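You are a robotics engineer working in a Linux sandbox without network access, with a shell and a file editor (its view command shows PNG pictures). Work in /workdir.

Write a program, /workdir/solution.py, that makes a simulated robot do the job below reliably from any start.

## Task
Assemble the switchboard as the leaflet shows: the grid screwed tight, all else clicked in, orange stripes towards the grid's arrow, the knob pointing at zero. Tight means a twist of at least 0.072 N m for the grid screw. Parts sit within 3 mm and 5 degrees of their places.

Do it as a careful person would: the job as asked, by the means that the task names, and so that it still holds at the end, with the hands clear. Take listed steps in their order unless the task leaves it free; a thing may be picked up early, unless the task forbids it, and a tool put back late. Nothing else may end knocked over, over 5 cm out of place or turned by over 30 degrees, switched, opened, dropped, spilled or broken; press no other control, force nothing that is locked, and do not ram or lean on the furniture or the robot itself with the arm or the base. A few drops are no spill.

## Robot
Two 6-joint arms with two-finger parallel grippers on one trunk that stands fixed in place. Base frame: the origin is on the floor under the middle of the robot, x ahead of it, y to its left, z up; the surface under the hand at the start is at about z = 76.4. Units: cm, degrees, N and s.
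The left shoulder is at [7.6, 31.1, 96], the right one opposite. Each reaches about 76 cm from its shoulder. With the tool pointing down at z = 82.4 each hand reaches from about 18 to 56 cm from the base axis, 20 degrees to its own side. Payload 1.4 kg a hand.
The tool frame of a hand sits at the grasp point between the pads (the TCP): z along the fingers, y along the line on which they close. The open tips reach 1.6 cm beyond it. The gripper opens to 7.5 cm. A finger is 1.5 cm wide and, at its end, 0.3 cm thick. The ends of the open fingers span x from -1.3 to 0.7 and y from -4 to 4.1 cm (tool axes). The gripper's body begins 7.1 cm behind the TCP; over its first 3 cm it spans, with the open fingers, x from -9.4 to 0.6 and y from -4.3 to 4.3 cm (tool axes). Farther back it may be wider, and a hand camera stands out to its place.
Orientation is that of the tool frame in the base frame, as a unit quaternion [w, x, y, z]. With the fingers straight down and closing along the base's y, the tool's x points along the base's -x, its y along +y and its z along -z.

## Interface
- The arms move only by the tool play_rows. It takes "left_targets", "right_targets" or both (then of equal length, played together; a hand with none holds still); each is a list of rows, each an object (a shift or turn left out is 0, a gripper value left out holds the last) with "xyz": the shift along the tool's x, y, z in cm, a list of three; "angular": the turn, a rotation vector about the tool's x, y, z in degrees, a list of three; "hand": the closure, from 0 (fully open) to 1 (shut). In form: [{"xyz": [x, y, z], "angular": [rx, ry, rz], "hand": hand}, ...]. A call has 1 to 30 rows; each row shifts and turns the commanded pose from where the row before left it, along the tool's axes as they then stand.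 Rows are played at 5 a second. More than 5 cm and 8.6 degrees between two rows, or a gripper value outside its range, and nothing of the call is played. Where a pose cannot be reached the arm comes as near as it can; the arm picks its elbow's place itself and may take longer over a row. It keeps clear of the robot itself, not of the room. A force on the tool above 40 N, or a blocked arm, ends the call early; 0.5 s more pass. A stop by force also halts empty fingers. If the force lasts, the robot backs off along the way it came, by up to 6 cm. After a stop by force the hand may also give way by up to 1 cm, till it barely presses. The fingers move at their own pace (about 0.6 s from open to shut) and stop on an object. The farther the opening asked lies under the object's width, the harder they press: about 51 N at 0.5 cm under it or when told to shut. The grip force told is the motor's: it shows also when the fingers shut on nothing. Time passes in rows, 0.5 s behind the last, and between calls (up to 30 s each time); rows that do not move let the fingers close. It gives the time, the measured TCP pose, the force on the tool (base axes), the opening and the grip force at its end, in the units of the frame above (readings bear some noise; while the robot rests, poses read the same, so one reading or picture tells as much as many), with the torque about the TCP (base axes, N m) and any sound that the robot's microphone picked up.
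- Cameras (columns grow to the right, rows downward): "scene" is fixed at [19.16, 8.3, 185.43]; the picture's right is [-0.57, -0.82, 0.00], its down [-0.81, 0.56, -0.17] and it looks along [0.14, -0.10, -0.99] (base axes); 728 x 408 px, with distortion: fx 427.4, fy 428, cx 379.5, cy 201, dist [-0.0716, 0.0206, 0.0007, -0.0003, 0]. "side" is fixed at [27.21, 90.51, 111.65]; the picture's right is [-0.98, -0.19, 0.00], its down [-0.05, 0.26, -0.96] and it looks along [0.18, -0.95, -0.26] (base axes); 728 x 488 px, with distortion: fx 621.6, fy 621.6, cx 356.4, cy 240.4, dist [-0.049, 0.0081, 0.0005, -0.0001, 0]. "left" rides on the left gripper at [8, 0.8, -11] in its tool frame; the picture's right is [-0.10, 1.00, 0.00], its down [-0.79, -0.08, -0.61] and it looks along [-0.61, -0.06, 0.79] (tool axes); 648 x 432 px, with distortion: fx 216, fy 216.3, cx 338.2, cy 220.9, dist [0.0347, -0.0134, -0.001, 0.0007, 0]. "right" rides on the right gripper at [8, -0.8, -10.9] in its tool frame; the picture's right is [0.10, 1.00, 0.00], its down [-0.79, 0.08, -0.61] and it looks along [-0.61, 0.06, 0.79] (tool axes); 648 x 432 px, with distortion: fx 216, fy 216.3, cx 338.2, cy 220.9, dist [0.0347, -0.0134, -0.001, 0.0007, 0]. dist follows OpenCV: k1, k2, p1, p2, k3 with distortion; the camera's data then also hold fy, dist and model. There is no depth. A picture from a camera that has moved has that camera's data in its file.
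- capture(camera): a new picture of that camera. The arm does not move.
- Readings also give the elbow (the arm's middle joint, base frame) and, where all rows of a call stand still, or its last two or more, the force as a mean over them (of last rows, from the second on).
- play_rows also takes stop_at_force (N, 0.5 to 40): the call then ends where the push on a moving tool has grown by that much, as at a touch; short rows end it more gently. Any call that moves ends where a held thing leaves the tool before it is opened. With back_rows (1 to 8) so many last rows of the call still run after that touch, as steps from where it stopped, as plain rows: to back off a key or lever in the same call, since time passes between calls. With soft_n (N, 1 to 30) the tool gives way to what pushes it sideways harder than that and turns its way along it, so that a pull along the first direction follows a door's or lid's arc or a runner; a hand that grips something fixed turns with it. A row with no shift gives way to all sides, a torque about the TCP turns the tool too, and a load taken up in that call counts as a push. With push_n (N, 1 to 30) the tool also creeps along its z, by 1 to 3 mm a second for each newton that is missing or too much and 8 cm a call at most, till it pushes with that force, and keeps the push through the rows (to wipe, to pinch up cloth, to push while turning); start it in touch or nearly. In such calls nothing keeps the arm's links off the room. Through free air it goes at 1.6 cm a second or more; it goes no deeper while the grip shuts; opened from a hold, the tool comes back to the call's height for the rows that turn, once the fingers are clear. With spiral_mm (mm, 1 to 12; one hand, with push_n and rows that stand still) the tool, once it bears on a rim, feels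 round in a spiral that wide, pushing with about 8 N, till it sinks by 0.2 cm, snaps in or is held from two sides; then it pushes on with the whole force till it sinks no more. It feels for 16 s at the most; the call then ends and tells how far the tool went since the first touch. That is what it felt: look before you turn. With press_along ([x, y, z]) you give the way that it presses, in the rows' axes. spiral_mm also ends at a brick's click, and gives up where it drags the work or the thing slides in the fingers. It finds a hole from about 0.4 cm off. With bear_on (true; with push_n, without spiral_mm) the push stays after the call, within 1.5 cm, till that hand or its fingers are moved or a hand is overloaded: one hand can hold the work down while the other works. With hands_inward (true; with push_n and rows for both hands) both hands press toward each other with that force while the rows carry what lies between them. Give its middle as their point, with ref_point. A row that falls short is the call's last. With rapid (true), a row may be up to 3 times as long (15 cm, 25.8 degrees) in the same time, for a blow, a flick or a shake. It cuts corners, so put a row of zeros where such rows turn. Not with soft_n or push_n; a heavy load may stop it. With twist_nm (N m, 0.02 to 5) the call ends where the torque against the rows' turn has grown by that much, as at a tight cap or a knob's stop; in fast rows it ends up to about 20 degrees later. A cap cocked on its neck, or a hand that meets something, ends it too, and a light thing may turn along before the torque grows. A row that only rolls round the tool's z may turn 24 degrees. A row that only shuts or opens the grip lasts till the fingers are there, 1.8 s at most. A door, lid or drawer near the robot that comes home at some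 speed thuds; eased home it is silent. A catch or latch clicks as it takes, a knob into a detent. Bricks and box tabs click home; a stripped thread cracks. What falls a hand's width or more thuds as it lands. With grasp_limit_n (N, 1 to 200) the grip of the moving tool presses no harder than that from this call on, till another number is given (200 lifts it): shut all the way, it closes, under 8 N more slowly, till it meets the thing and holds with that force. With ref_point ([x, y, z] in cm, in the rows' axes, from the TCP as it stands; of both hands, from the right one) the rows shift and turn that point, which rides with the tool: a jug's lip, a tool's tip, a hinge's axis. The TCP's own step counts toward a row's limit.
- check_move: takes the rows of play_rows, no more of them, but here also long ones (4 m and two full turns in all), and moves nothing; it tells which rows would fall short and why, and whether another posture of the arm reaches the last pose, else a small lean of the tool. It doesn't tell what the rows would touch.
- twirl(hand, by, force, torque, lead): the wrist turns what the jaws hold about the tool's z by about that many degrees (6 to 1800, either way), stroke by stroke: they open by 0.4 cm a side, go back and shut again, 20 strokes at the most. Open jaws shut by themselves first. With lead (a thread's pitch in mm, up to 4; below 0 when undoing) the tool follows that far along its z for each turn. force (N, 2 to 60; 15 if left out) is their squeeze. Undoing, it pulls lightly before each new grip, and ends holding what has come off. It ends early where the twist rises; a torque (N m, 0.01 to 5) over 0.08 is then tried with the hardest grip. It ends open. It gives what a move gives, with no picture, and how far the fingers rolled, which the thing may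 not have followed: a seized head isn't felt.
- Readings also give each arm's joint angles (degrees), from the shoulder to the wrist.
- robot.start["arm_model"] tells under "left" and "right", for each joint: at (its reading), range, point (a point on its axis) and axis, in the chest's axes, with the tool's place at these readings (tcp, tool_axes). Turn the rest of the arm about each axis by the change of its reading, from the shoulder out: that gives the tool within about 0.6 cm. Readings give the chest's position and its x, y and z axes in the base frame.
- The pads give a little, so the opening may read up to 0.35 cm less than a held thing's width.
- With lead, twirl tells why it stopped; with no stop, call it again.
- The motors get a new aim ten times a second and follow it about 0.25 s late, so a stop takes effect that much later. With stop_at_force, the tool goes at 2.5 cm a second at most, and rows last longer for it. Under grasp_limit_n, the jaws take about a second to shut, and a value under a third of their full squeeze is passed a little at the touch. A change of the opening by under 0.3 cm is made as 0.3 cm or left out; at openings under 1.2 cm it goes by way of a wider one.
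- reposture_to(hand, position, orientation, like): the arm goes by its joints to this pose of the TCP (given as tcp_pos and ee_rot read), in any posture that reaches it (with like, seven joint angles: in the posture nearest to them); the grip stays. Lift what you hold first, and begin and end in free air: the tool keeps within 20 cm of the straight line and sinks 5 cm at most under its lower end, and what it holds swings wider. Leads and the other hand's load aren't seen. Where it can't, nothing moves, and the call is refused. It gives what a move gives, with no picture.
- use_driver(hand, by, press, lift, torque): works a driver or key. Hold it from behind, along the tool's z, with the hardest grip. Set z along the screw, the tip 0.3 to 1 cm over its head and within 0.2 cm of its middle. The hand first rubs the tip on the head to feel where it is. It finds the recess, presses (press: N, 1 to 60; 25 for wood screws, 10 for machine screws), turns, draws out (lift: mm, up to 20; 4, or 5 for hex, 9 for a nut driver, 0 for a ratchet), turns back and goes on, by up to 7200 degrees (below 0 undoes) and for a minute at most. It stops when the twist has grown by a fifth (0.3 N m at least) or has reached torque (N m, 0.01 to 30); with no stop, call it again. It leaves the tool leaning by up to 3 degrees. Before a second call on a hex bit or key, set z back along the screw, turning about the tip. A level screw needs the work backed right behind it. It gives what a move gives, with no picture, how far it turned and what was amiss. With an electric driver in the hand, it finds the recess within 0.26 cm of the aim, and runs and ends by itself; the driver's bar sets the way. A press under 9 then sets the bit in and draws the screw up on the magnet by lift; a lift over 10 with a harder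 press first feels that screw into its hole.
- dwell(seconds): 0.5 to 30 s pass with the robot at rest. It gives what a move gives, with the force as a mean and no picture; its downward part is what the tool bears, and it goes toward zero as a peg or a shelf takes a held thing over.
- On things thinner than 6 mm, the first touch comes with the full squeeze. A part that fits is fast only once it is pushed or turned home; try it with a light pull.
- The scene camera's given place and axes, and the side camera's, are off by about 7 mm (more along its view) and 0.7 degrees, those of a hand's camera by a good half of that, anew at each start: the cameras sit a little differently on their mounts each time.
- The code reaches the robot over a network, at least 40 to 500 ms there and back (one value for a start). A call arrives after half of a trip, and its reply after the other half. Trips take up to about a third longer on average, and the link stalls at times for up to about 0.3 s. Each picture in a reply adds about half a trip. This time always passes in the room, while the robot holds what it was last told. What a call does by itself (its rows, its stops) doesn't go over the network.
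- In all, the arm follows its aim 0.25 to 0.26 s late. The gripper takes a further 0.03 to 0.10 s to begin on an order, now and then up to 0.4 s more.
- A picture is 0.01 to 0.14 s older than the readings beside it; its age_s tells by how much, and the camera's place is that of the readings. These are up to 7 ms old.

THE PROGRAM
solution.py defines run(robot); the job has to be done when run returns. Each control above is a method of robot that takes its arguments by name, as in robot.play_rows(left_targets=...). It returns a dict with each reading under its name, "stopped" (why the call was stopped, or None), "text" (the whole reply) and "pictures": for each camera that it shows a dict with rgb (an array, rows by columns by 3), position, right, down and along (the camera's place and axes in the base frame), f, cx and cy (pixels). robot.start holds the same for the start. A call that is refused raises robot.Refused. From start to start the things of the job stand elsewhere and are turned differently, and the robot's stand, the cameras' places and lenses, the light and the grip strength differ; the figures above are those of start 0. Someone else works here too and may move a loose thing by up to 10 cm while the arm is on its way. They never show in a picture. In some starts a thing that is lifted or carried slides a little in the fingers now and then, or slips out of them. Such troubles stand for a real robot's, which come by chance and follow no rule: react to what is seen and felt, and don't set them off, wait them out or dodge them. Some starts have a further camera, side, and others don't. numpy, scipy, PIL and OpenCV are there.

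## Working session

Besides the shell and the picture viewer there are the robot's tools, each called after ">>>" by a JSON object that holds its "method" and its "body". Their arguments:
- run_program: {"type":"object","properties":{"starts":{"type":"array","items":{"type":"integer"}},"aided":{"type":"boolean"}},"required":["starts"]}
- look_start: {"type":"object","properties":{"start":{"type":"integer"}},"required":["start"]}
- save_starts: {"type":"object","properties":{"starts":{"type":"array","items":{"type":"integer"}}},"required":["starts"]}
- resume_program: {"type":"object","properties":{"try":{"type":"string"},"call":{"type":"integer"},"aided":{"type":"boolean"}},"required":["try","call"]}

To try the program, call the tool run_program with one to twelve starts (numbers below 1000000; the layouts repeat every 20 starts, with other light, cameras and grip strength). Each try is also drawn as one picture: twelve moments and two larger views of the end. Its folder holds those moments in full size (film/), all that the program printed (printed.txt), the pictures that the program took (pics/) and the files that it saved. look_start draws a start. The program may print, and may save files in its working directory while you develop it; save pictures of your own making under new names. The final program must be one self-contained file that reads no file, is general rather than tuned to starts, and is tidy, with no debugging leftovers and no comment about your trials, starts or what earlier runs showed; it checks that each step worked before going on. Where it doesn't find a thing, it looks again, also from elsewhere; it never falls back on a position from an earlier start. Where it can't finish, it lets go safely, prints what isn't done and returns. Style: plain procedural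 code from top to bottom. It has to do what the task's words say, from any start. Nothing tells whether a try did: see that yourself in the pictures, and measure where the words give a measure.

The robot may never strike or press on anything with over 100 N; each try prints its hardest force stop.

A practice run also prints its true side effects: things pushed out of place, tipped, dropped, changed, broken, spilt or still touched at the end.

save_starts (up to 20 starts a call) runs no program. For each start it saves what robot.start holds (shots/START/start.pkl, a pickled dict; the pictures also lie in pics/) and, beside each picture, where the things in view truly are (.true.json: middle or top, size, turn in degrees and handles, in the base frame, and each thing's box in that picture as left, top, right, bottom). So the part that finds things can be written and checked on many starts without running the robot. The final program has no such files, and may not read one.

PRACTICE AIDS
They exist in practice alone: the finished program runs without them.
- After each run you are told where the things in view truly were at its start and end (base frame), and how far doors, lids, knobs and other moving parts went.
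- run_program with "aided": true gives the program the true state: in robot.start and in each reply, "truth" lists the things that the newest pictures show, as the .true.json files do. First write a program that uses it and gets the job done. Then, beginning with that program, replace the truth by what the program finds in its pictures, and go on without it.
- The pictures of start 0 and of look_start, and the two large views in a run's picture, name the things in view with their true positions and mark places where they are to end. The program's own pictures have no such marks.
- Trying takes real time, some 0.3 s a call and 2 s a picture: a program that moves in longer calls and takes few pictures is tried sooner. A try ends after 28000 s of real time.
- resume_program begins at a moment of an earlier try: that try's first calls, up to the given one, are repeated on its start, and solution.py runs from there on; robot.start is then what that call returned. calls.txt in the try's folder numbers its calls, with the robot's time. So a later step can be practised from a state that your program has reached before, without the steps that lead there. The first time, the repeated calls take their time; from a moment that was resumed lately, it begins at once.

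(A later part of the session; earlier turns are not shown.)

```bash
cd /workdir && cat > lg <<'E'
#!/bin/bash
# show a run's log compactly: lg RUN [start] ; env V=1 shows looks
f=$(ls -d /workdir/runs/$1*start${2:-*}/log.txt | head -1)
if [ -n "$V" ]; then cat $f; else grep -v -E ' \. p[0-9]+ [lr]( [a-z]{3}:[0-9]+/(0\.[6-9]|1\.0))* ?$' $f; fi | sed -E 's/ +/ /g; s/\[ /[/g; s/ \]/]/g' | cut -c1-${W:-220}
E
V=1 ./lg 017
```

```text
 15 c10 calibrate left True
 15 c12 . p6 l box:229/0.9
 19 c15 . p8 l box:336/0.8
 23 c18 . p10 l box:385/0.9
 39 c26 calibrate right True
 39 c28 . p15 r box:371/1.0
 42 c31 . p17 r box:330/0.9
 45 c34 . p19 r box:378/0.9
 45 c34 ready True board[44.2, 2.2, 77.2] yaw 0 tilt 0 box[38.6, 2.4, 79.2] yaw 0 tilt 0 [0.07 0.98 0.78 2.57 -0.38 0.12] [0.5 0.05 0.26 0.03 -0.78 0.02] [-0.02 0.75 0.55 -0.2 -1.05 2.55] [-0.54 0.02 0.3 -0.15 -1.01 -0.]
 45 c34 == state ready
 45 c34 seek grid plate driver knob rocker rocker rocker rocker indicator fuse socket regulator
 48 c36 . p20 r box:303/0.7
 58 c39 . p21 l box:0/0.0
 61 c41 . p22 l box:301/0.9
 70 c44 . p23 r box:48/0.9
 74 c46 . p24 r box:46/1.0
 74 c46 seek -> True
 74 c46 grid[52.1, 26.9, 78.9] yaw 0 tilt 1 TRUE d[-0.06 0.08 -0.23] yaw 0 tilt 0
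 74 c46 plate[52.7, -23.0, 78.8] yaw 0 tilt 1 TRUE d[-0.03 -0. 0.1] yaw 0 tilt 0
 74 c46 driver[51.5, 2.6, 78.8] yaw -3 tilt 0 
 74 c46 knob[39.1, -18.5, 78.2] yaw 75 tilt 1 TRUE d[-0.09 0.02 0.15] yaw 76 tilt 0
 74 c46 rocker[37.0, 28.9, 79.1] yaw 0 tilt 0 TRUE d[-0.01 0.09 -0.16] yaw 0 tilt 0
 74 c46 rocker[37.0, 23.1, 79.1] yaw -0 tilt 1 TRUE d[0. 0.05 -0.14] yaw 0 tilt 0
 74 c46 rocker[37.0, 34.7, 79.0] yaw -0 tilt 2 TRUE d[-0.01 0.06 -0.15] yaw 0 tilt 0
 74 c46 rocker[37.0, 17.3, 79.2] yaw 1 tilt 1 TRUE d[0.01 0.07 -0.15] yaw 0 tilt 0
 74 c46 indicator[25.7, -14.1, 78.2] yaw -29 tilt 85 TRUE d[0.02 0.04 0.31] yaw -90 tilt 82
 74 c46 fuse[30.6, -21.3, 78.8] yaw 54 tilt 88 TRUE d[-0.1 0.02 -0.03] yaw -126 tilt 90
 74 c46 socket[31.9, -29.3, 78.9] yaw 7 tilt 1 TRUE d[-0.09 0.04 0.1] yaw 6 tilt 0
 74 c46 regulator[38.8, -25.0, 79.4] yaw -4 tilt 1 TRUE d[-0.05 -0.02 -0.04] yaw -5 tilt 0
 74 c46 seek screw screw
 99 c48 . p25 r box:220/0.9
 101 c50 . p26 r box:229/0.8 gri:13/0.5
 101 c50 seek -> True
 101 c50 screw[72.0, 45.5, 76.7] yaw 18 tilt 79 TRUE d[-14.45 -47.71 1.41] yaw 0 tilt 0
 101 c50 screw[72.8, 45.3, 76.7] yaw -170 tilt 79 TRUE d[-15.16 -47.56 1.4] yaw 0 tilt 0
 101 c50 == state found
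 101 c50 == state 50grid
 101 c50 FIT grid
 115 c53 . p27 l box:0/0.0
 118 c55 . p28 l box:14/0.9
 118 c55 inspect True grid[52.0, 26.9, 78.8] yaw 0 tilt 0 TRUE d[0.03 0.06 -0.1] yaw 0 tilt 0
 118 c55 plan left HOME cost 0.8 tilt 6 hold 6 w1.3 open 3.9 pad [0.1 1.08] away [0. 0. 3.5]
 124 c59 . p29 l box:12/0.8 gri:481/0.8
 126 c61 . p30 l box:15/0.7 gri:556/0.8
 134 c67 take False w 3.9 g 0.0
 136 c69 . p31 l box:37/0.9
 138 c71 . p32 l box:14/0.9
 138 c71 inspect True grid[52.0, 26.9, 78.8] yaw 0 tilt 0 TRUE d[0.02 -0.03 -0.11] yaw 0 tilt 0
 138 c71 plan left HOME cost 1.1 tilt 12 hold 12 w1.3 open 3.9 pad [0.1 1.08] away [0. 0. 3.5]
 142 c73 . p33 l box:15/0.9 gri:425/0.8
 145 c76 . p34 l box:22/0.9 gri:481/0.8
 153 c82 take False w 3.9 g 0.1
 155 c84 . p35 l box:34/0.9
 157 c86 . p36 l box:15/0.9
 157 c86 inspect True grid[52.1, 26.9, 78.8] yaw 0 tilt 0 TRUE d[0.01 -0.05 -0.11] yaw 0 tilt 0
 157 c86 plan left HOME cost 1.3 tilt 6 hold 6 w1.3 open 3.9 pad [0.1 1.08] away [0. 0. 3.5]
 162 c89 . p37 l box:0/0.0 gri:336/0.8
 165 c92 . p38 l box:0/0.0 gri:316/0.8
 174 c98 take False w 3.88 g 0.0
 175 c100 . p39 l box:37/0.9
 178 c102 . p40 l box:15/0.9
 178 c102 inspect True grid[52.2, 26.9, 78.8] yaw 1 tilt 0 TRUE d[0.03 -0.07 -0.12] yaw 0 tilt 0
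 178 c102 plan left HOME cost 0.8 tilt 12 hold 12 w1.3 open 3.9 pad [0.1 1.08] away [0. 0. 3.5]
 182 c105 . p41 l box:20/0.9 gri:421/0.8
 184 c107 . p42 l box:27/0.9 gri:482/0.8
 193 c113 take False w 3.91 g 0.0
 194 c115 . p43 l box:35/0.9
 197 c117 . p44 l box:14/0.8
 197 c117 inspect True grid[52.1, 26.9, 78.8] yaw 1 tilt 0 TRUE d[-0.02 -0.07 -0.12] yaw 0 tilt 0
 197 c117 plan left HOME cost 1.0 tilt 6 hold 6 w1.3 open 3.9 pad [0.1 1.08] away [0. 0. 3.5]
 202 c120 . p45 l box:11/0.7 gri:558/0.8
 204 c123 . p46 l box:10/0.6 gri:589/0.8
 213 c129 take False w 3.9 g 0.0
 215 c131 . p47 l box:40/0.9
 218 c133 . p48 l box:16/1.0
 218 c133 inspect True grid[52.1, 26.9, 78.8] yaw 0 tilt 0 TRUE d[-0.06 -0.04 -0.09] yaw 0 tilt 0
 218 c133 plan left HOME cost 1.3 tilt 6 hold 6 w1.3 open 3.9 pad [0.1 1.08] away [0. 0. 3.5]
 225 c137 . p49 l box:14/0.9 gri:470/0.8
 228 c140 . p50 l box:18/0.8 gri:568/0.8
 236 c146 take False w 3.9 g 0.1
 238 c148 . p51 l box:32/1.0
 240 c150 . p52 l box:11/1.0
 240 c150 inspect True grid[52.3, 26.9, 78.8] yaw 0 tilt 0 TRUE d[0.06 -0.06 -0.13] yaw 0 tilt 0
 240 c150 plan left HOME cost 1.5 tilt 0 hold 0 w1.3 open 3.9 pad [0.1 1.08] away [0. 0. 3.5]
 246 c154 . p53 l box:16/0.8 gri:536/0.8
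 248 c156 . p54 l box:12/0.6 gri:601/0.8
 256 c162 take False w 3.9 g 0.1
 256 c162 FIT grid -> False cpu 54
 256 c162 END cpu 54 pics 54
```

```bash
cd /workdir && wc src/*.py dev/live.py && cat solution.py
```

```text
   177    921   7442 src/a_base.py
   105    945   6823 src/b_models.py
   128    848   6709 src/c_edges.py
   110    681   5122 src/d_arms.py
   272   1604  13158 src/e_track.py
   109    434   4481 src/f_moves.py
   155    983   7859 src/g_ways.py
   416   3138  24656 src/h_find.py
   188   1153   9137 src/i_look.py
   198   1692  12378 src/j_plan.py
   245   1351  10839 src/k_work.py
    42    259   1970 src/l_run.py
    80    353   5734 dev/live.py
  2225  14362 116308 total
import sys; sys.path.insert(0,'/workdir/dev')
from live import *
def go(spy):
    meet_robot(spy); env.get_ready(); board=world.things[0]
    env.seek([t for t in world.things if t.lost and t.kind!='screw'])
    env.seek(things_of('screw'),carry(board.pose,(15.5,-7,0))); save('found')
    env.fit_part(lay_out_seats()[0])
def run(robot): guarded(go,start(robot))
```

```bash
cd /workdir && cat src/k_work.py src/l_run.py
```

```text
# ---------------------------------------------------------------- taking parts and putting them home

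# How high over its seat a part is when it begins to enter, and how high when it is in but not yet pressed home.
ENTRIES = dict(grid=(0.5, 0.2), screw=(0.72, 0.42), knob=(0.8, 0.55), plate=(1.9, 0.6),
               **{kind: (1.4, 0.95) for kind in sum(LOOKALIKES, ())})


def seat_of(part):
    return part.base.pose @ part.seat


def locate(part):
    """Make sure where a loose part is and how it lies, searching for it if need be."""
    if not part.lost and inspect(part):
        return True
    return seek([part], middle_of(part)) and inspect(part)


def take(part, plan):
    """Come to the part with an eye on it, grip it and lift it. Tells whether it is held as planned."""
    hand, planned = plan.hand, part.pose
    if not travel(hand, shifted(part.pose @ plan.grip, plan.away), plan.opening):
        return False
    for share in (1, 0.35):
        settle(hand, shifted(part.pose @ plan.grip, share * plan.away), 0.2, 2)
        there = sight(hand, part)
        moved = twist_between(planned, part.pose, plan.centre)
        if not there or norm(moved[:3]) > 0.9 or norm(moved[3:]) > 14:
            slide(hand, shifted(planned @ plan.grip, plan.away))
            return False
    slide(hand, part.pose @ plan.grip, step=0.5)
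    settle(hand, part.pose @ plan.grip, 0.06, 2)
    set_opening(hand, 0, grasp_limit_n=200)
    tool = tool_of(hand)
    if abs(hand.width - plan.width + 0.07) > 0.35 and not (part.kind == "screw" and not plan.home and 0.15 < hand.width < 1.8):
        set_opening(hand, plan.opening)
        slide(hand, shifted(tool, plan.away), step=1.5)
        return False
    slip = twist_between(inv(plan.grip), inv(tool) @ part.pose, plan.centre) * (1, 0, 1, 0, 1, 0)
    set_holder(part, hand)
    part.grip, hand.held_width = nudged(plan.hold, slip, carry(plan.hold, plan.centre)), hand.width
    put(part, tool @ part.grip, (0.07, 0.03, 0.07, 0.8, 1.5, 1.0))
    slide(hand, shifted(tool, plan.away), step=0.8)
    return not let_fall(hand) and (sight(hand, part) or part.kind == "screw")


def let_go(hand, opening):
    """Open the fingers and rise; the part stays where it is."""
    if hand.held is not None:
        set_holder(hand.held, None)
    set_opening(hand, opening)
    slide(hand, shifted(tool_of(hand), 1.2 * UP), shifted(tool_of(hand), 3.5 * UP), step=1.2)


def set_down(part, plan, origin):
    """Put a held part where the plan says, or else back where it came from, and let it come to rest."""
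    hand = plan.hand
    tool, rest = (origin @ plan.grip, origin) if plan.release is None else (plan.release, plan.rest)
    floor = carry(rest, part.shape.corners)[:, 2].min()
    if travel(hand, shifted(tool, 3.5 * UP)):
        sight(hand, part)
        lowest = carry(tool @ part.grip, part.shape.corners)[:, 2].min()
        tool = shifted(tool, max(floor - lowest + 0.04, -0.3 * (part.kind != "screw")) * UP)
        slide(hand, shifted(tool, 0.8 * UP), step=1.0)
        settle(hand, shifted(tool, 0.8 * UP), 0.15, 1)
        slide(hand, tool, step=0.4)
    if hand.held is not None:
        let_go(hand, min(hand.held_width + 1.2, FULL_OPENING))
        put(part, rest, np.array([0.4, 0.4, 0.05, 1, 1, 5]))


def press(hand, force, seconds=1.2, **options):
    """Push straight down; tells whether something clicked."""
    play(hand, [{}] * round(5 * seconds), push_n=force, press_along=(-tool_of(hand)[2, :3]).tolist(), **options)
    return "heard:" in world.reply["text"]


def height_over_seat(part, plan):
    """How high a held part still is; the arm bends a little under a push, which its readings do not show."""
    return (middle_of(part) - carry(seat_of(part), part.shape.middle))[2] + 0.03 * max(plan.hand.force[2], 0)


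def line_up(part, plan):
    """Bring a held part right over its seat. Tells whether both showed and the grip still allows it to go in."""
    hand, entry = plan.hand, ENTRIES[part.kind][0]

    def aim(height):
        return shifted(seat_of(part) @ plan.spin, height * UP) @ inv(part.grip)

    if not travel(hand, aim(entry + 3)):
        return False
    for index, height in enumerate((3, 0.6, 0.35, 0.35, 0.35)):
        if index:
            settle(hand, aim(entry + height), 0.05)
        if let_fall(hand):
            return False
        view = look(hand, part, part.base)
        if root_host(part.base) in view.missed or part.base in view.missed:
            lose(root_host(part.base))
            return False
        if part in view.missed:
            return False
        miss = twist_between(tool_of(hand), aim(entry + height), (0, 0, 1.6))
        if index > 1 and norm(miss[:2]) < 0.06 and norm(miss[3:]) < 0.8:
            break
    lowest = aim(ENTRIES[part.kind][1] - 0.1 if part.kind == "screw" else 0.1)
    return (joint_room(joints_for(hand, lowest)) > 0.5
            and clearance(hand, lowest[None], hand.width, obstacles(part))[0] > -0.15)


def push_home(part, plan):
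    """Lower the part into its seat, feeling for it if it stands on the rim, and press it in."""
    hand, (entry, inside) = plan.hand, ENTRIES[part.kind]
    clicks = part.kind not in ("grid", "screw")
    slide(hand, shifted(tool_of(hand), -0.6 * UP), step=0.3)
    clicked = press(hand, 7 if clicks else 4, 1.6)
    if not clicked and height_over_seat(part, plan) > inside:
        clicked = press(hand, 8, spiral_mm=3)
    if height_over_seat(part, plan) > inside + 0.3 * clicks and not clicked:
        return False
    for force in (18, 30) if clicks else ():
        clicked = clicked or press(hand, force, 1.6)
    return clicked or not clicks


def put_home(part, plan):
    """Seat a held part and let go of it; tells whether it sits there."""
    hand = plan.hand
    for _ in range(3):
        if not line_up(part, plan):
            return False
        if push_home(part, plan):
            let_go(hand, loose_opening(plan.width))
            part.host = part.base
            part.seat = part.seat @ plan.spin
            put(part, seat_of(part), (0.05, 0.05, 0.03, 0.3, 0.3, 0.5))
            return part.kind == "screw" or sight(hand, part)
        slide(hand, shifted(tool_of(hand), (ENTRIES[part.kind][0] + 1.5) * UP), step=0.8)
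        if let_fall(hand):
            return False
        loosen(part, (0.1, 0.02, 0.1, 1, 4, 1))
    return False


def fit_part(part):
    """Get a part into its seat, by way of other places where it lies awkwardly or is out of reach."""
    failures = 0
    for _ in range(10):
        box = root_host(part.base)
        if box.lost and not locate(box) or not locate(part):
            failures += 3
        else:
            plan, origin = plan_move(part, seat_of(part), 0.5 * failures), part.pose
            taken = plan is not None and take(part, plan)
            if taken and plan.home and put_home(part, plan):
                return True
            part.host = None
            failures += not taken or plan.home
            if part.holder is not None:
                set_down(part, plan, origin)
        if failures > 6:
            break
    return False


# ---------------------------------------------------------------- turning the screws

def screw_grip(place, yaw, pitch):
    """The tool pose that has the fingertips round a screw's head, just over the grid."""
    return pointing(place + 0.12 * UP, yaw, pitch) @ flat(-0.1 - pitch / 45, 0, -1.62) @ flat(0, 0, -pitch / 130)


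def best_stroke(place):
    """The hand, its pitch and the yaws from and to which it can turn the screw farthest in one go."""
    yaws, offers = np.arange(200.0, -200, -5), []
    for hand, pitch in itertools.product(world.hands, (0, 7, 14, 21)):
        tools = screw_grip(place, yaws + yaw_towards(hand, place), pitch)
        joints = joints_for(hand, tools)
        free = (joint_room(joints) > 3) & (np.abs(joints[:, 5]) < 108) & (np.abs(yaws) < 150)
        free &= clearance(hand, tools, 2.2, obstacles(*things_of("screw"))) > -0.05
        first, last = np.flatnonzero(np.diff(free)).reshape(-1, 2).T
        offers += [(5 * (b - a) - 1.5 * abs(pitch - 7) - 10 * hand.parked - norm(place - hand.shoulder[:3, 3]), hand, pitch,
                    *(yaws[[a + 1, b]] + yaw_towards(hand, place))) for a, b in zip(first, last) if b - a > 8]
    return max(offers, key=lambda offer: offer[0], default=None)


def yaw_towards(hand, place):
    return np.degrees(np.arctan2(*(place - hand.shoulder[:3, 3])[1::-1]))


def tighten(screw):
    """Run the screw in with the fingertips, gently so that they slip rather than swing the box round,
    then pull it tight with the hardest grip. Tells whether the twist was felt to rise."""
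    box, grid = root_host(screw), screw.base

    def hole():
        return carry(seat_of(screw), (0, 0, ENTRIES["screw"][0]))

    def stroke(start, end, squeeze, **options):
        slide(hand, *screw_grip(hole() + UP, np.linspace(at, start, 2 + int(abs(at - start) / 8)), pitch), swing=8.4)
        loosen(box, 0.2 * LEVEL)
        if grid not in look(hand, grid).seen:
            return None
        settle(hand, screw_grip(hole(), start, pitch), 0.07, 3)
        set_opening(hand, 0, grasp_limit_n=squeeze)
        if not 0.4 < hand.width < 1.1:
            return None
        if options:
            press(hand, 5, 0.6)
        count = int((start - end) / (3 if options else 8))
        places = np.linspace(hole(), home if not options else hole(), count + 1)
        free = slide(hand, *screw_grip(places, np.linspace(start, end, count + 1), pitch)[1:], swing=8.4, **options)
        set_opening(hand, 2.2)
        slide(hand, shifted(tool_of(hand), UP))
        return free

    home, offer = hole(), best_stroke(hole())
    if offer is None:
        return False
    _, hand, pitch, first, last = offer
    at = first
    if not travel(hand, screw_grip(hole() + 3 * UP, first, pitch), 2.2) or grid not in look(hand, grid).seen:
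        return False
    for turns_due in (6.8, 1.5, 1.5, 3):
        for _ in range(int(np.ceil(360 * turns_due / (first - last)))):
            if stroke(first, last, 18) is None:
                return False
            at = last
        firm = 0
        for twist in (0.15, 0.15, 0.12, 0.12):
            before, start = yaw_of(box.pose), (first + last) / 2 + 15
            down = (-screw_grip(home, start, pitch)[2, :3]).tolist()
            free = stroke(start, start - 30, 200, twist_nm=twist, push_n=5, press_along=down)
            at = yaw_of(tool_of(hand) @ DOWN)
            at = start + wrap(at - start)
            if free is None:
                return False
            loosen(box, 0.4 * LEVEL)
            look(hand, grid)
            firm += not free and "torque" in str(world.stop) or wrap(before - yaw_of(box.pose)) > 4
            if firm == 2:
                return True
    return False


# ---------------------------------------------------------------- the job

def lay_out_seats():
    """Note for each part what it goes into and where, as the leaflet shows; returns the steps in their order."""
    box, grid, plate, knob, regulator = (things_of(kind)[0] for kind in ("box", "grid", "plate", "knob", "regulator"))
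    rockers = sorted(things_of("rocker"), key=lambda part: norm(middle_of(part) - middle_of(box)))
    screws = things_of("screw")
    seats = [(grid, box, (0, 0, 3.1)), (screws[0], grid, (0, 7.8, -0.2)), (screws[1], grid, (0, -7.8, -0.2))]
    seats += [(part, grid, (3.9, y, -0.88)) for part, y in zip(rockers, (5.2, 2.6, 0, -2.6))]
    seats += [(things_of(kind)[0], grid, (x, y, -0.88)) for kind, x, y in (
        ("fuse", -3.9, 0), ("indicator", 3.9, -5.2), ("socket", -3.9, 3.9), ("regulator", -3.9, -3.9))]
    seats += [(knob, regulator, (0, 0, 2.8)), (plate, grid, (0, 0, -0.07))]
    for part, base, place in seats:
        part.base, part.seat = base, flat(*place)
    return [seat[0] for seat in seats]


def assemble():
    """Does the leaflet's steps in their order. Returns what is left undone, or None."""
    if not get_ready():
        return "anything: the board with the box was not found"
    board, screws = world.things[0], things_of("screw")
    seek([thing for thing in world.things if thing.lost and thing.kind != "screw"])
    seek(screws, carry(board.pose, (15.5, -7, 0)))
    parts = lay_out_seats()
    for part in parts:
        if not fit_part(part):
            return "the %s and all steps after it" % part.kind
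        if part is screws[1] and not all(tighten(screw) for screw in screws):
            return "the tightening of the screws and all steps after it"
    return None


def run(robot):
    meet_robot(robot)
    undone = assemble()
    for hand in world.hands:
        if not hand.parked:
            park(hand)
    print("Not done: " + undone if undone else "The switchboard is assembled.")
```

```bash
cd /workdir && cat src/e_track.py src/f_moves.py
```

```text
# ---------------------------------------------------------------- keeping track of the arms' errors and the parts
# One Kalman filter holds both arms' errors and a twist for each thing. Every picture refines them together.

world = Record(robot=None, reply=None, hands=[], things=[], doubt=np.zeros((0, 0)))
TABLE = Record(shape=SHAPES["table"], pose=flat(0, 0, TABLE_Z))
SHELF = Record(shape=solid(block(-15, 17.2, -45, 45, 79.7, 87, "other")), pose=np.eye(4))
Thing = type("Thing", (Record,), dict(__eq__=object.__eq__, __ne__=object.__ne__, __hash__=object.__hash__))


def new_slot(doubts):
    size = len(world.doubt)
    world.doubt = np.pad(world.doubt, (0, len(doubts)))
    world.doubt[size:, size:] = np.diag(np.square(doubts))
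    return slice(size, len(world.doubt))


def add_thing(kind, frame, doubts):
    thing = Thing(kind=kind, shape=SHAPES[kind], pose=frame, slot=new_slot(doubts), holder=None, grip=None,
                  host=None, lost=False)
    world.things.append(thing)
    return thing


def root_host(thing):
    return thing if thing.host is None else root_host(thing.host)


def family(thing):
    """A thing with all that has been put into it."""
    return [thing] + [part for child in world.things if child.host is thing for part in family(child)]


def loosen(thing, doubts):
    """Add to the doubt of a thing's pose, as the six standard deviations of a twist. What sits in it goes along."""
    root = np.zeros((len(world.doubt), 6))
    for part in family(thing):
        root[part.slot] = lever(middle_of(part) - middle_of(thing)) * doubts
    world.doubt += root @ root.T


def put(thing, frame, doubts):
    """Forget what was known of a thing's pose, but for how it sits in its host."""
    change, move = np.eye(len(world.doubt)), frame @ inv(thing.pose)
    parts = family(thing)
    for part in parts:
        part.pose, part.lost = move @ part.pose, False
    for part in parts:
        change[part.slot, thing.slot] -= lever(middle_of(part) - middle_of(thing))
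        if thing.host is not None:
            change[part.slot, thing.host.slot] = lever(middle_of(part) - middle_of(thing.host))
    world.doubt = change @ world.doubt @ change.T
    loosen(thing, doubts)


def lever(offset):
    """Turns a twist about a point into the same twist about the point at this offset from it."""
    result = np.eye(6)
    result[:3, 3:] = np.radians(np.cross(np.eye(3), offset).T)
    return result


def both_axes(frame):
    return np.kron(np.eye(2), frame[:3, :3])


def tool_slopes(hand):
    """How the tool's twist depends on all that the filter holds."""
    tool, slopes = tool_of(hand), np.zeros((6, len(world.doubt)))
    for index, step in enumerate(0.01 * np.eye(len(hand.error))[:REST.stop]):
        slopes[:, hand.slot.start + index] = twist_between(tool, true_pose(hand, hand.joints, hand.error + step)) / 0.01
    return slopes


def thing_slopes(thing, tools):
    """How a thing's twist about its middle depends on all that the filter holds; in a hand it is kept in tool axes."""
    slopes = np.zeros((6, len(world.doubt)))
    slopes[:, thing.slot] = np.eye(6)
    if thing.holder is None:
        return slopes
    tool = tool_of(thing.holder)
    return both_axes(tool) @ slopes + lever(middle_of(thing) - tool[:3, 3]) @ tools[thing.holder.name]


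def set_holder(thing, hand):
    """From now on the thing rides with this hand, or with none."""
    tools = {each.name: tool_slopes(each) for each in world.hands}
    change = np.eye(len(world.doubt))
    change[thing.slot] = thing_slopes(thing, tools)
    if thing.holder is not None:
        thing.holder.held = None
    thing.holder = hand
    if hand is not None:
        tool = tool_of(hand)
        change[thing.slot] = both_axes(tool).T @ (change[thing.slot] - lever(middle_of(thing) - tool[:3, 3]) @ tools[hand.name])
        hand.held, thing.grip = thing, inv(tool) @ thing.pose
    world.doubt = change @ world.doubt @ change.T


def note_joints(hand, joints):
    """The arm has moved: the changeable rest of its error fades, and what it holds goes along."""
    keep = np.exp(-norm((joints - hand.joints) * (1, 1, 1, 0.7, 0.7, 0.4)) / 25 - 0.02)
    rest = np.arange(len(world.doubt))[hand.slot][REST]
    hand.error[REST] *= keep
    world.doubt[rest] *= keep
    world.doubt[:, rest] *= keep
    world.doubt[rest, rest] += (1 - keep ** 2) * ERROR_DOUBT[REST] ** 2
    hand.joints = joints
    if hand.held is not None:
        hand.held.pose = tool_of(hand) @ hand.held.grip


def remember():
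    return ([hand.error.copy() for hand in world.hands], [(thing.pose, thing.grip) for thing in world.things],
            world.doubt.copy())


def restore(memory, change=None):
    """Go back to a remembered state, plus a change to it."""
    change = np.zeros(len(memory[2])) if change is None else change
    world.doubt = memory[2].copy()
    for hand, error in zip(world.hands, memory[0]):
        hand.error = error + change[hand.slot]
    for thing, (frame, grip) in zip(world.things, memory[1]):
        if thing.holder is None:
            thing.pose = nudged(frame, change[thing.slot], carry(frame, thing.shape.middle))
        else:
            thing.grip = nudged(grip, change[thing.slot], carry(grip, thing.shape.middle))
            thing.pose = tool_of(thing.holder) @ thing.grip


def root_of(covariance):
    values, vectors = np.linalg.eigh(covariance)
    return vectors * np.sqrt(np.maximum(values, 0))


def hand_bodies(hand):
    tool = tool_of(hand)
    return [Record(shape=PALM, pose=tool)] + [Record(shape=finger, pose=tool @ flat(0, side * hand.width / 2, 0))
                                              for finger, side in zip(FINGERS, (1, -1))]


def robot_bodies(hand):
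    """What of the robot may stand before this hand's camera."""
    bodies = hand_bodies(hand) + [Record(shape=SHELF.shape, pose=flat(0.8, 0, 0))]
    for arm in world.hands:
        joints = arm.shoulder[:3, 3] + np.vstack([np.zeros(3), arm_links(arm.joints)])
        links = [(joints[0], joints[1]), (joints[1], joints[2])] + [(joints[2], tool_of(arm)[:3, 3])] * (arm is not hand)
        bodies += [Record(shape=LINK, pose=pose(start, turn_onto(UP, end - start))) for start, end in links]
    return bodies


def scenery(but=()):
    """All that is known to lie or stand about."""
    things = [thing for thing in world.things if not thing.lost and thing not in but]
    return things + [TABLE, SHELF] + [Record(shape=SURROUNDINGS, pose=board.pose) for board in world.things[:1]]


def measure_marks(view, bodies, marks, reach):
    """For edge points: what the picture shows across them, and how they move with all that the filter holds."""
    tools = {hand.name: tool_slopes(hand) for hand in world.hands if hand is view.hand or hand.held is not None}
    local, spots, across = place_marks(view, bodies, marks)
    tool = tool_of(view.hand)
    camera = lever(view.pose[:3, 3] - tool[:3, 3]) @ tools[view.hand.name]
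    camera[:, view.hand.slot][:, MOUNT] = both_axes(tool)
    slopes = -mark_slopes(view, local, across, view.pose[:3, 3]) @ camera
    for index, body in enumerate(bodies):
        mine = marks.body == index
        slopes[mine] += mark_slopes(view, local[mine], across[mine], middle_of(body)) @ thing_slopes(body, tools)
    return edge_responses(view, spots, across, marks.step, reach) + (slopes,)


def best_draw(strength, peak, slopes):
    """Of many random moves of the edge points along their slopes, the one that brings most of them onto edges."""
    reach = strength.shape[1] // 2
    left, sizes, right = np.linalg.svd(slopes, full_matrices=False)
    count = max(1, min(6, int((sizes > 0.5 * np.sqrt(len(slopes))).sum())))
    slopes, strength = left[:, :count] * sizes[:count], (np.minimum(strength, 1) * peak).astype(np.float32)
    rows = np.arange(len(slopes))[:, None] * (2 * reach + 1) + reach
    random, mean, spread = np.random.default_rng(0), np.zeros(count), np.eye(count)
    for blur in np.geomspace(max(reach / 7, 1.2), 1.0, 4):
        soft = np.max([np.roll(strength, k, 1) * np.exp(-0.5 * (k / blur) ** 2)
                       for k in range(-int(2.5 * blur), int(2.5 * blur) + 1)], axis=0)
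        soft[:, [0, -1]] = 0
        draws = mean + np.vstack([np.zeros(count), random.normal(size=(200 * count, count)) @ spread.T])
        score = soft.ravel()[rows + np.clip(np.rint(slopes @ draws.T), -reach, reach).astype(int)].mean(0)
        best = draws[np.argsort(0.004 * (draws ** 2).sum(1) - score)[:25]]
        mean, spread = best[0], root_of(0.6 * np.atleast_2d(np.cov(best.T)) + 0.0004 * np.eye(count))
    return mean @ right[:count]


def best_move(strength, peak, exact, slopes, state, scale, pixel_doubt=0.8):
    """The state, in units of its doubt, that best fits the edges near the edge points. Stray edges weigh little."""
    rows, change = np.arange(len(slopes)), np.zeros(len(state))
    for _ in range(5):
        miss = exact - (slopes @ change)[:, None]
        chosen = (peak * strength / (1 + (miss / (1.5 * scale)) ** 2)).argmax(1)
        miss, sure = miss[rows, chosen], np.minimum((peak * strength)[rows, chosen], 1)
        weight = (sure / (1 + (miss / scale) ** 2) / pixel_doubt) ** 2
        normal = slopes.T @ (slopes * weight[:, None]) + np.eye(len(state))
        change += np.linalg.solve(normal, slopes.T @ (weight * miss) - state - change)
    return state + change, normal, (np.abs(miss) < 0.9) & (sure > 0.35)


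def fit_things(view, bodies):
    """Update the filter from the bodies' edges in a hand's picture.

    Returns for each body how many edge points should show, and which share of them was found."""
    memory, root = remember(), root_of(world.doubt)
    others, state, spread = hand_bodies(view.hand) + scenery(bodies), np.zeros(len(root)), None
    shown = np.zeros(len(bodies), int)
    for stage in range(5):
        view.pose = tool_of(view.hand) @ mount_of(view.hand)
        others[:3] = hand_bodies(view.hand)
        if stage < 2 and spread is not None and spread < 4:
            continue
        if stage < 4:
            marks = edge_points(view, bodies, others, 9 if stage < 2 else 5)
        if len(marks.body) < 5:
            restore(memory)
            return shown, shown * 0.0
        if spread is None:
            spread = 2.5 * np.percentile(norm(measure_marks(view, bodies, marks, 1)[3] @ root, axis=1), 75)
        reach = int(np.clip(spread if stage == 0 else spread / 3, 5, 36)) if stage < 2 else (4, 2, 2)[stage - 2]
        strength, peak, exact, slopes = measure_marks(view, bodies, marks, reach)
        if stage < 2 and spread >= 4:
            narrow = (1, 0.4)[stage]
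            state = state + narrow * best_draw(strength, peak, narrow * slopes @ root)
        elif stage >= 2:
            state, normal, found = best_move(strength, peak, exact, slopes @ root, state, (1.5, 0.8, 0.5)[stage - 2])
        restore(memory, root @ state)
    world.doubt = root @ np.linalg.solve(normal, root.T)
    view.pose = tool_of(view.hand) @ mount_of(view.hand)
    shown = np.bincount(marks.body, minlength=len(bodies))
    return shown, np.bincount(marks.body, found, len(bodies)) / np.maximum(shown, 1)


# ---------------------------------------------------------------- where a hand's camera sits, from its view of the fingers

def finger_marks(view, width):
    """Points on the outlines of both fingers, and the picture's direction out of the finger at each."""
    parts = [(a + (b - a) * share, b - a) for a, b in zip(FINGER_OUTLINE[:-1], FINGER_OUTLINE[1:])
             for share in np.linspace(0, 1, int(2.5 * norm(b - a)) + 4)[1:-1]]
    points, ways = np.transpose(parts, (1, 0, 2))
    sides = np.repeat([1, -1], len(points))[:, None]
    mirror = np.where([False, True, False], sides, 1)
    points, ways = np.tile(points + (0, width / 2, 0), (2, 1)) * mirror, np.tile(ways, (2, 1)) * mirror
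    spots = project(view, points)
    along = unit(project(view, points + 0.02 * unit(ways)) - spots)
    return carry(inv(view.pose), points), spots, np.c_[along[:, 1], -along[:, 0]] * sides


def fit_mount(nominal, views):
    """The camera's true pose in the tool's frame, its covariance, and the share of the outlines that was found."""
    root = np.eye(6)
    root[:3, :3], root[3:, 3:] = nominal[:3, :3] * (0.25, 0.25, 0.5), 0.25 * np.eye(3)
    state = np.zeros(6)
    for stage, reach in enumerate((26, 9, 4, 2, 2)):
        found = []
        for view in views:
            view.pose = nudged(nominal, root @ state)
            local, spots, across = finger_marks(view, view.width)
            found.append(edge_responses(view, spots, across, np.ones((len(spots), 3)), reach)
                         + (-mark_slopes(view, local, across, view.pose[:3, 3]) @ root,))
        strength, peak, exact, slopes = map(np.concatenate, zip(*found))
        if stage < 2:
            narrow = (1, 0.35)[stage]
            state = state + narrow * best_draw(strength, peak, narrow * slopes)
        else:
            state, normal, found = best_move(strength, peak, exact, slopes, state, reach / 3, 0.45)
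    return nudged(nominal, root @ state), root @ np.linalg.solve(normal, root.T), found.mean()


# ---------------------------------------------------------------- moving the arms

FULL_OPENING = 7.5


def note(reply):
    """Take over the readings of a reply."""
    world.reply = reply
    for hand in world.hands:
        hand.read = pose(reply[hand.name + "_tcp_pos"],
                         Rotation.from_quat(np.roll(reply[hand.name + "_ee_rot"], -1)).as_matrix())
        hand.width, hand.squeeze = reply[hand.name + "_width"], reply[hand.name + "_grip_force"]
        hand.force = np.array(reply.get(hand.name + "_mean force", reply[hand.name + "_ft_force"]), float)
        hand.torque = np.array(reply[hand.name + "_torque"], float)
        if hand.last_read is None or np.abs(hand.read - hand.last_read).max() > 0.025:
            hand.last_read = hand.read
            note_joints(hand, arm_joints(inv(hand.shoulder) @ hand.read))
    return reply


def meet_robot(robot):
    world.robot, start = robot, robot.start
    chest = pose(start["chest position"], np.transpose(start["chest axes"]))
    for name in ("left", "right"):
        points = carry(chest, start["arm_model"][name]["point"])
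        world.hands.append(Record(name=name, shoulder=flat(*points[0, :2], points[1, 2]), error=ERROR_MEAN.copy(),
                                  slot=new_slot(ERROR_DOUBT), joints=np.zeros(6), last_read=None, held=None, mounts=[],
                                  parked=True, calibrated=False))
    note(start)
    for hand in world.hands:
        hand.mount = inv(hand.read) @ make_view(start["pictures"][hand.name]).pose


def mean_pose(frames):
    return nudged(frames[0], np.median([twist_between(frames[0], frame) for frame in frames], axis=0))


def take_view(hand):
    """A picture from the hand's camera. Its place is steadier than the tool's reading, so the joints follow it."""
    view = make_view(world.robot.capture(camera=hand.name)["pictures"][hand.name])
    hand.mounts.append(inv(hand.read) @ view.pose)
    note_joints(hand, arm_joints(inv(hand.shoulder) @ view.pose @ inv(mean_pose(hand.mounts))))
    view.hand, view.width, view.pose = hand, hand.width, tool_of(hand) @ mount_of(hand)
    view.robot = robot_bodies(hand)
    return view


def between(start, end, step=4.5, swing=8.0):
    """Poses along the straight way from one pose to another, the first left out."""
    twist = twist_between(start, end)
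    count = int(max(1, np.ceil(max(norm(twist[:3]) / step, norm(twist[3:]) / swing))))
    return [nudged(start, twist * (index + 1) / count) for index in range(count)]


def rows_through(hand, joints):
    rows, last = [], hand.shoulder @ arm_pose(hand.joints)
    for frame in hand.shoulder @ arm_pose(np.array(joints)):
        for stop in between(last, frame, 4.9, 8.5):
            step = inv(last) @ stop
            rows.append(dict(xyz=step[:3, 3].tolist(), angular=turn_vector(step).tolist()))
            last = stop
    return rows


def play(hand, rows, **options):
    """Plays rows; tells whether they all ran."""
    for first in range(0, len(rows), 30):
        reply = note(world.robot.play_rows(**{hand.name + "_targets": rows[first:first + 30]}, **options))
        if reply["stopped"] or "out of reach" in reply["text"]:
            world.stop = reply["text"]
            return False
    return True


def slide(hand, *tools, step=4.5, swing=8.0, **options):
    """Move the tool straight through these true poses."""
    way = [tool_of(hand)]
    for tool in tools:
        way += between(way[-1], tool, step, swing)
    return play(hand, rows_through(hand, joints_for(hand, way[1:])), **options)


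def settle(hand, tool, within=0.07, tries=4):
    """The joints' friction leaves the tool a little off its aim: close the gap."""
    for _ in range(tries):
        miss = twist_between(tool_of(hand), tool)
        if norm(miss[:3]) < within and norm(miss[3:]) < 8 * within:
            break
        slide(hand, tool)


def closure(opening):
    return float(np.clip(1 - opening / FULL_OPENING, 0, 1))


def set_opening(hand, opening, **options):
    play(hand, [dict(hand=closure(opening))], **options)


def calibrate_camera(hand):
    """Measure how the camera sits on the hand; tells whether enough of the fingers' outline showed."""
    views = []
    for opening in (3.0, 5.0, FULL_OPENING):
        set_opening(hand, opening)
        views.append(take_view(hand))
    hand.mount, world.doubt[hand.slot, hand.slot][MOUNT, MOUNT], share = fit_mount(mean_pose(hand.mounts), views)
    return share > 0.55
```

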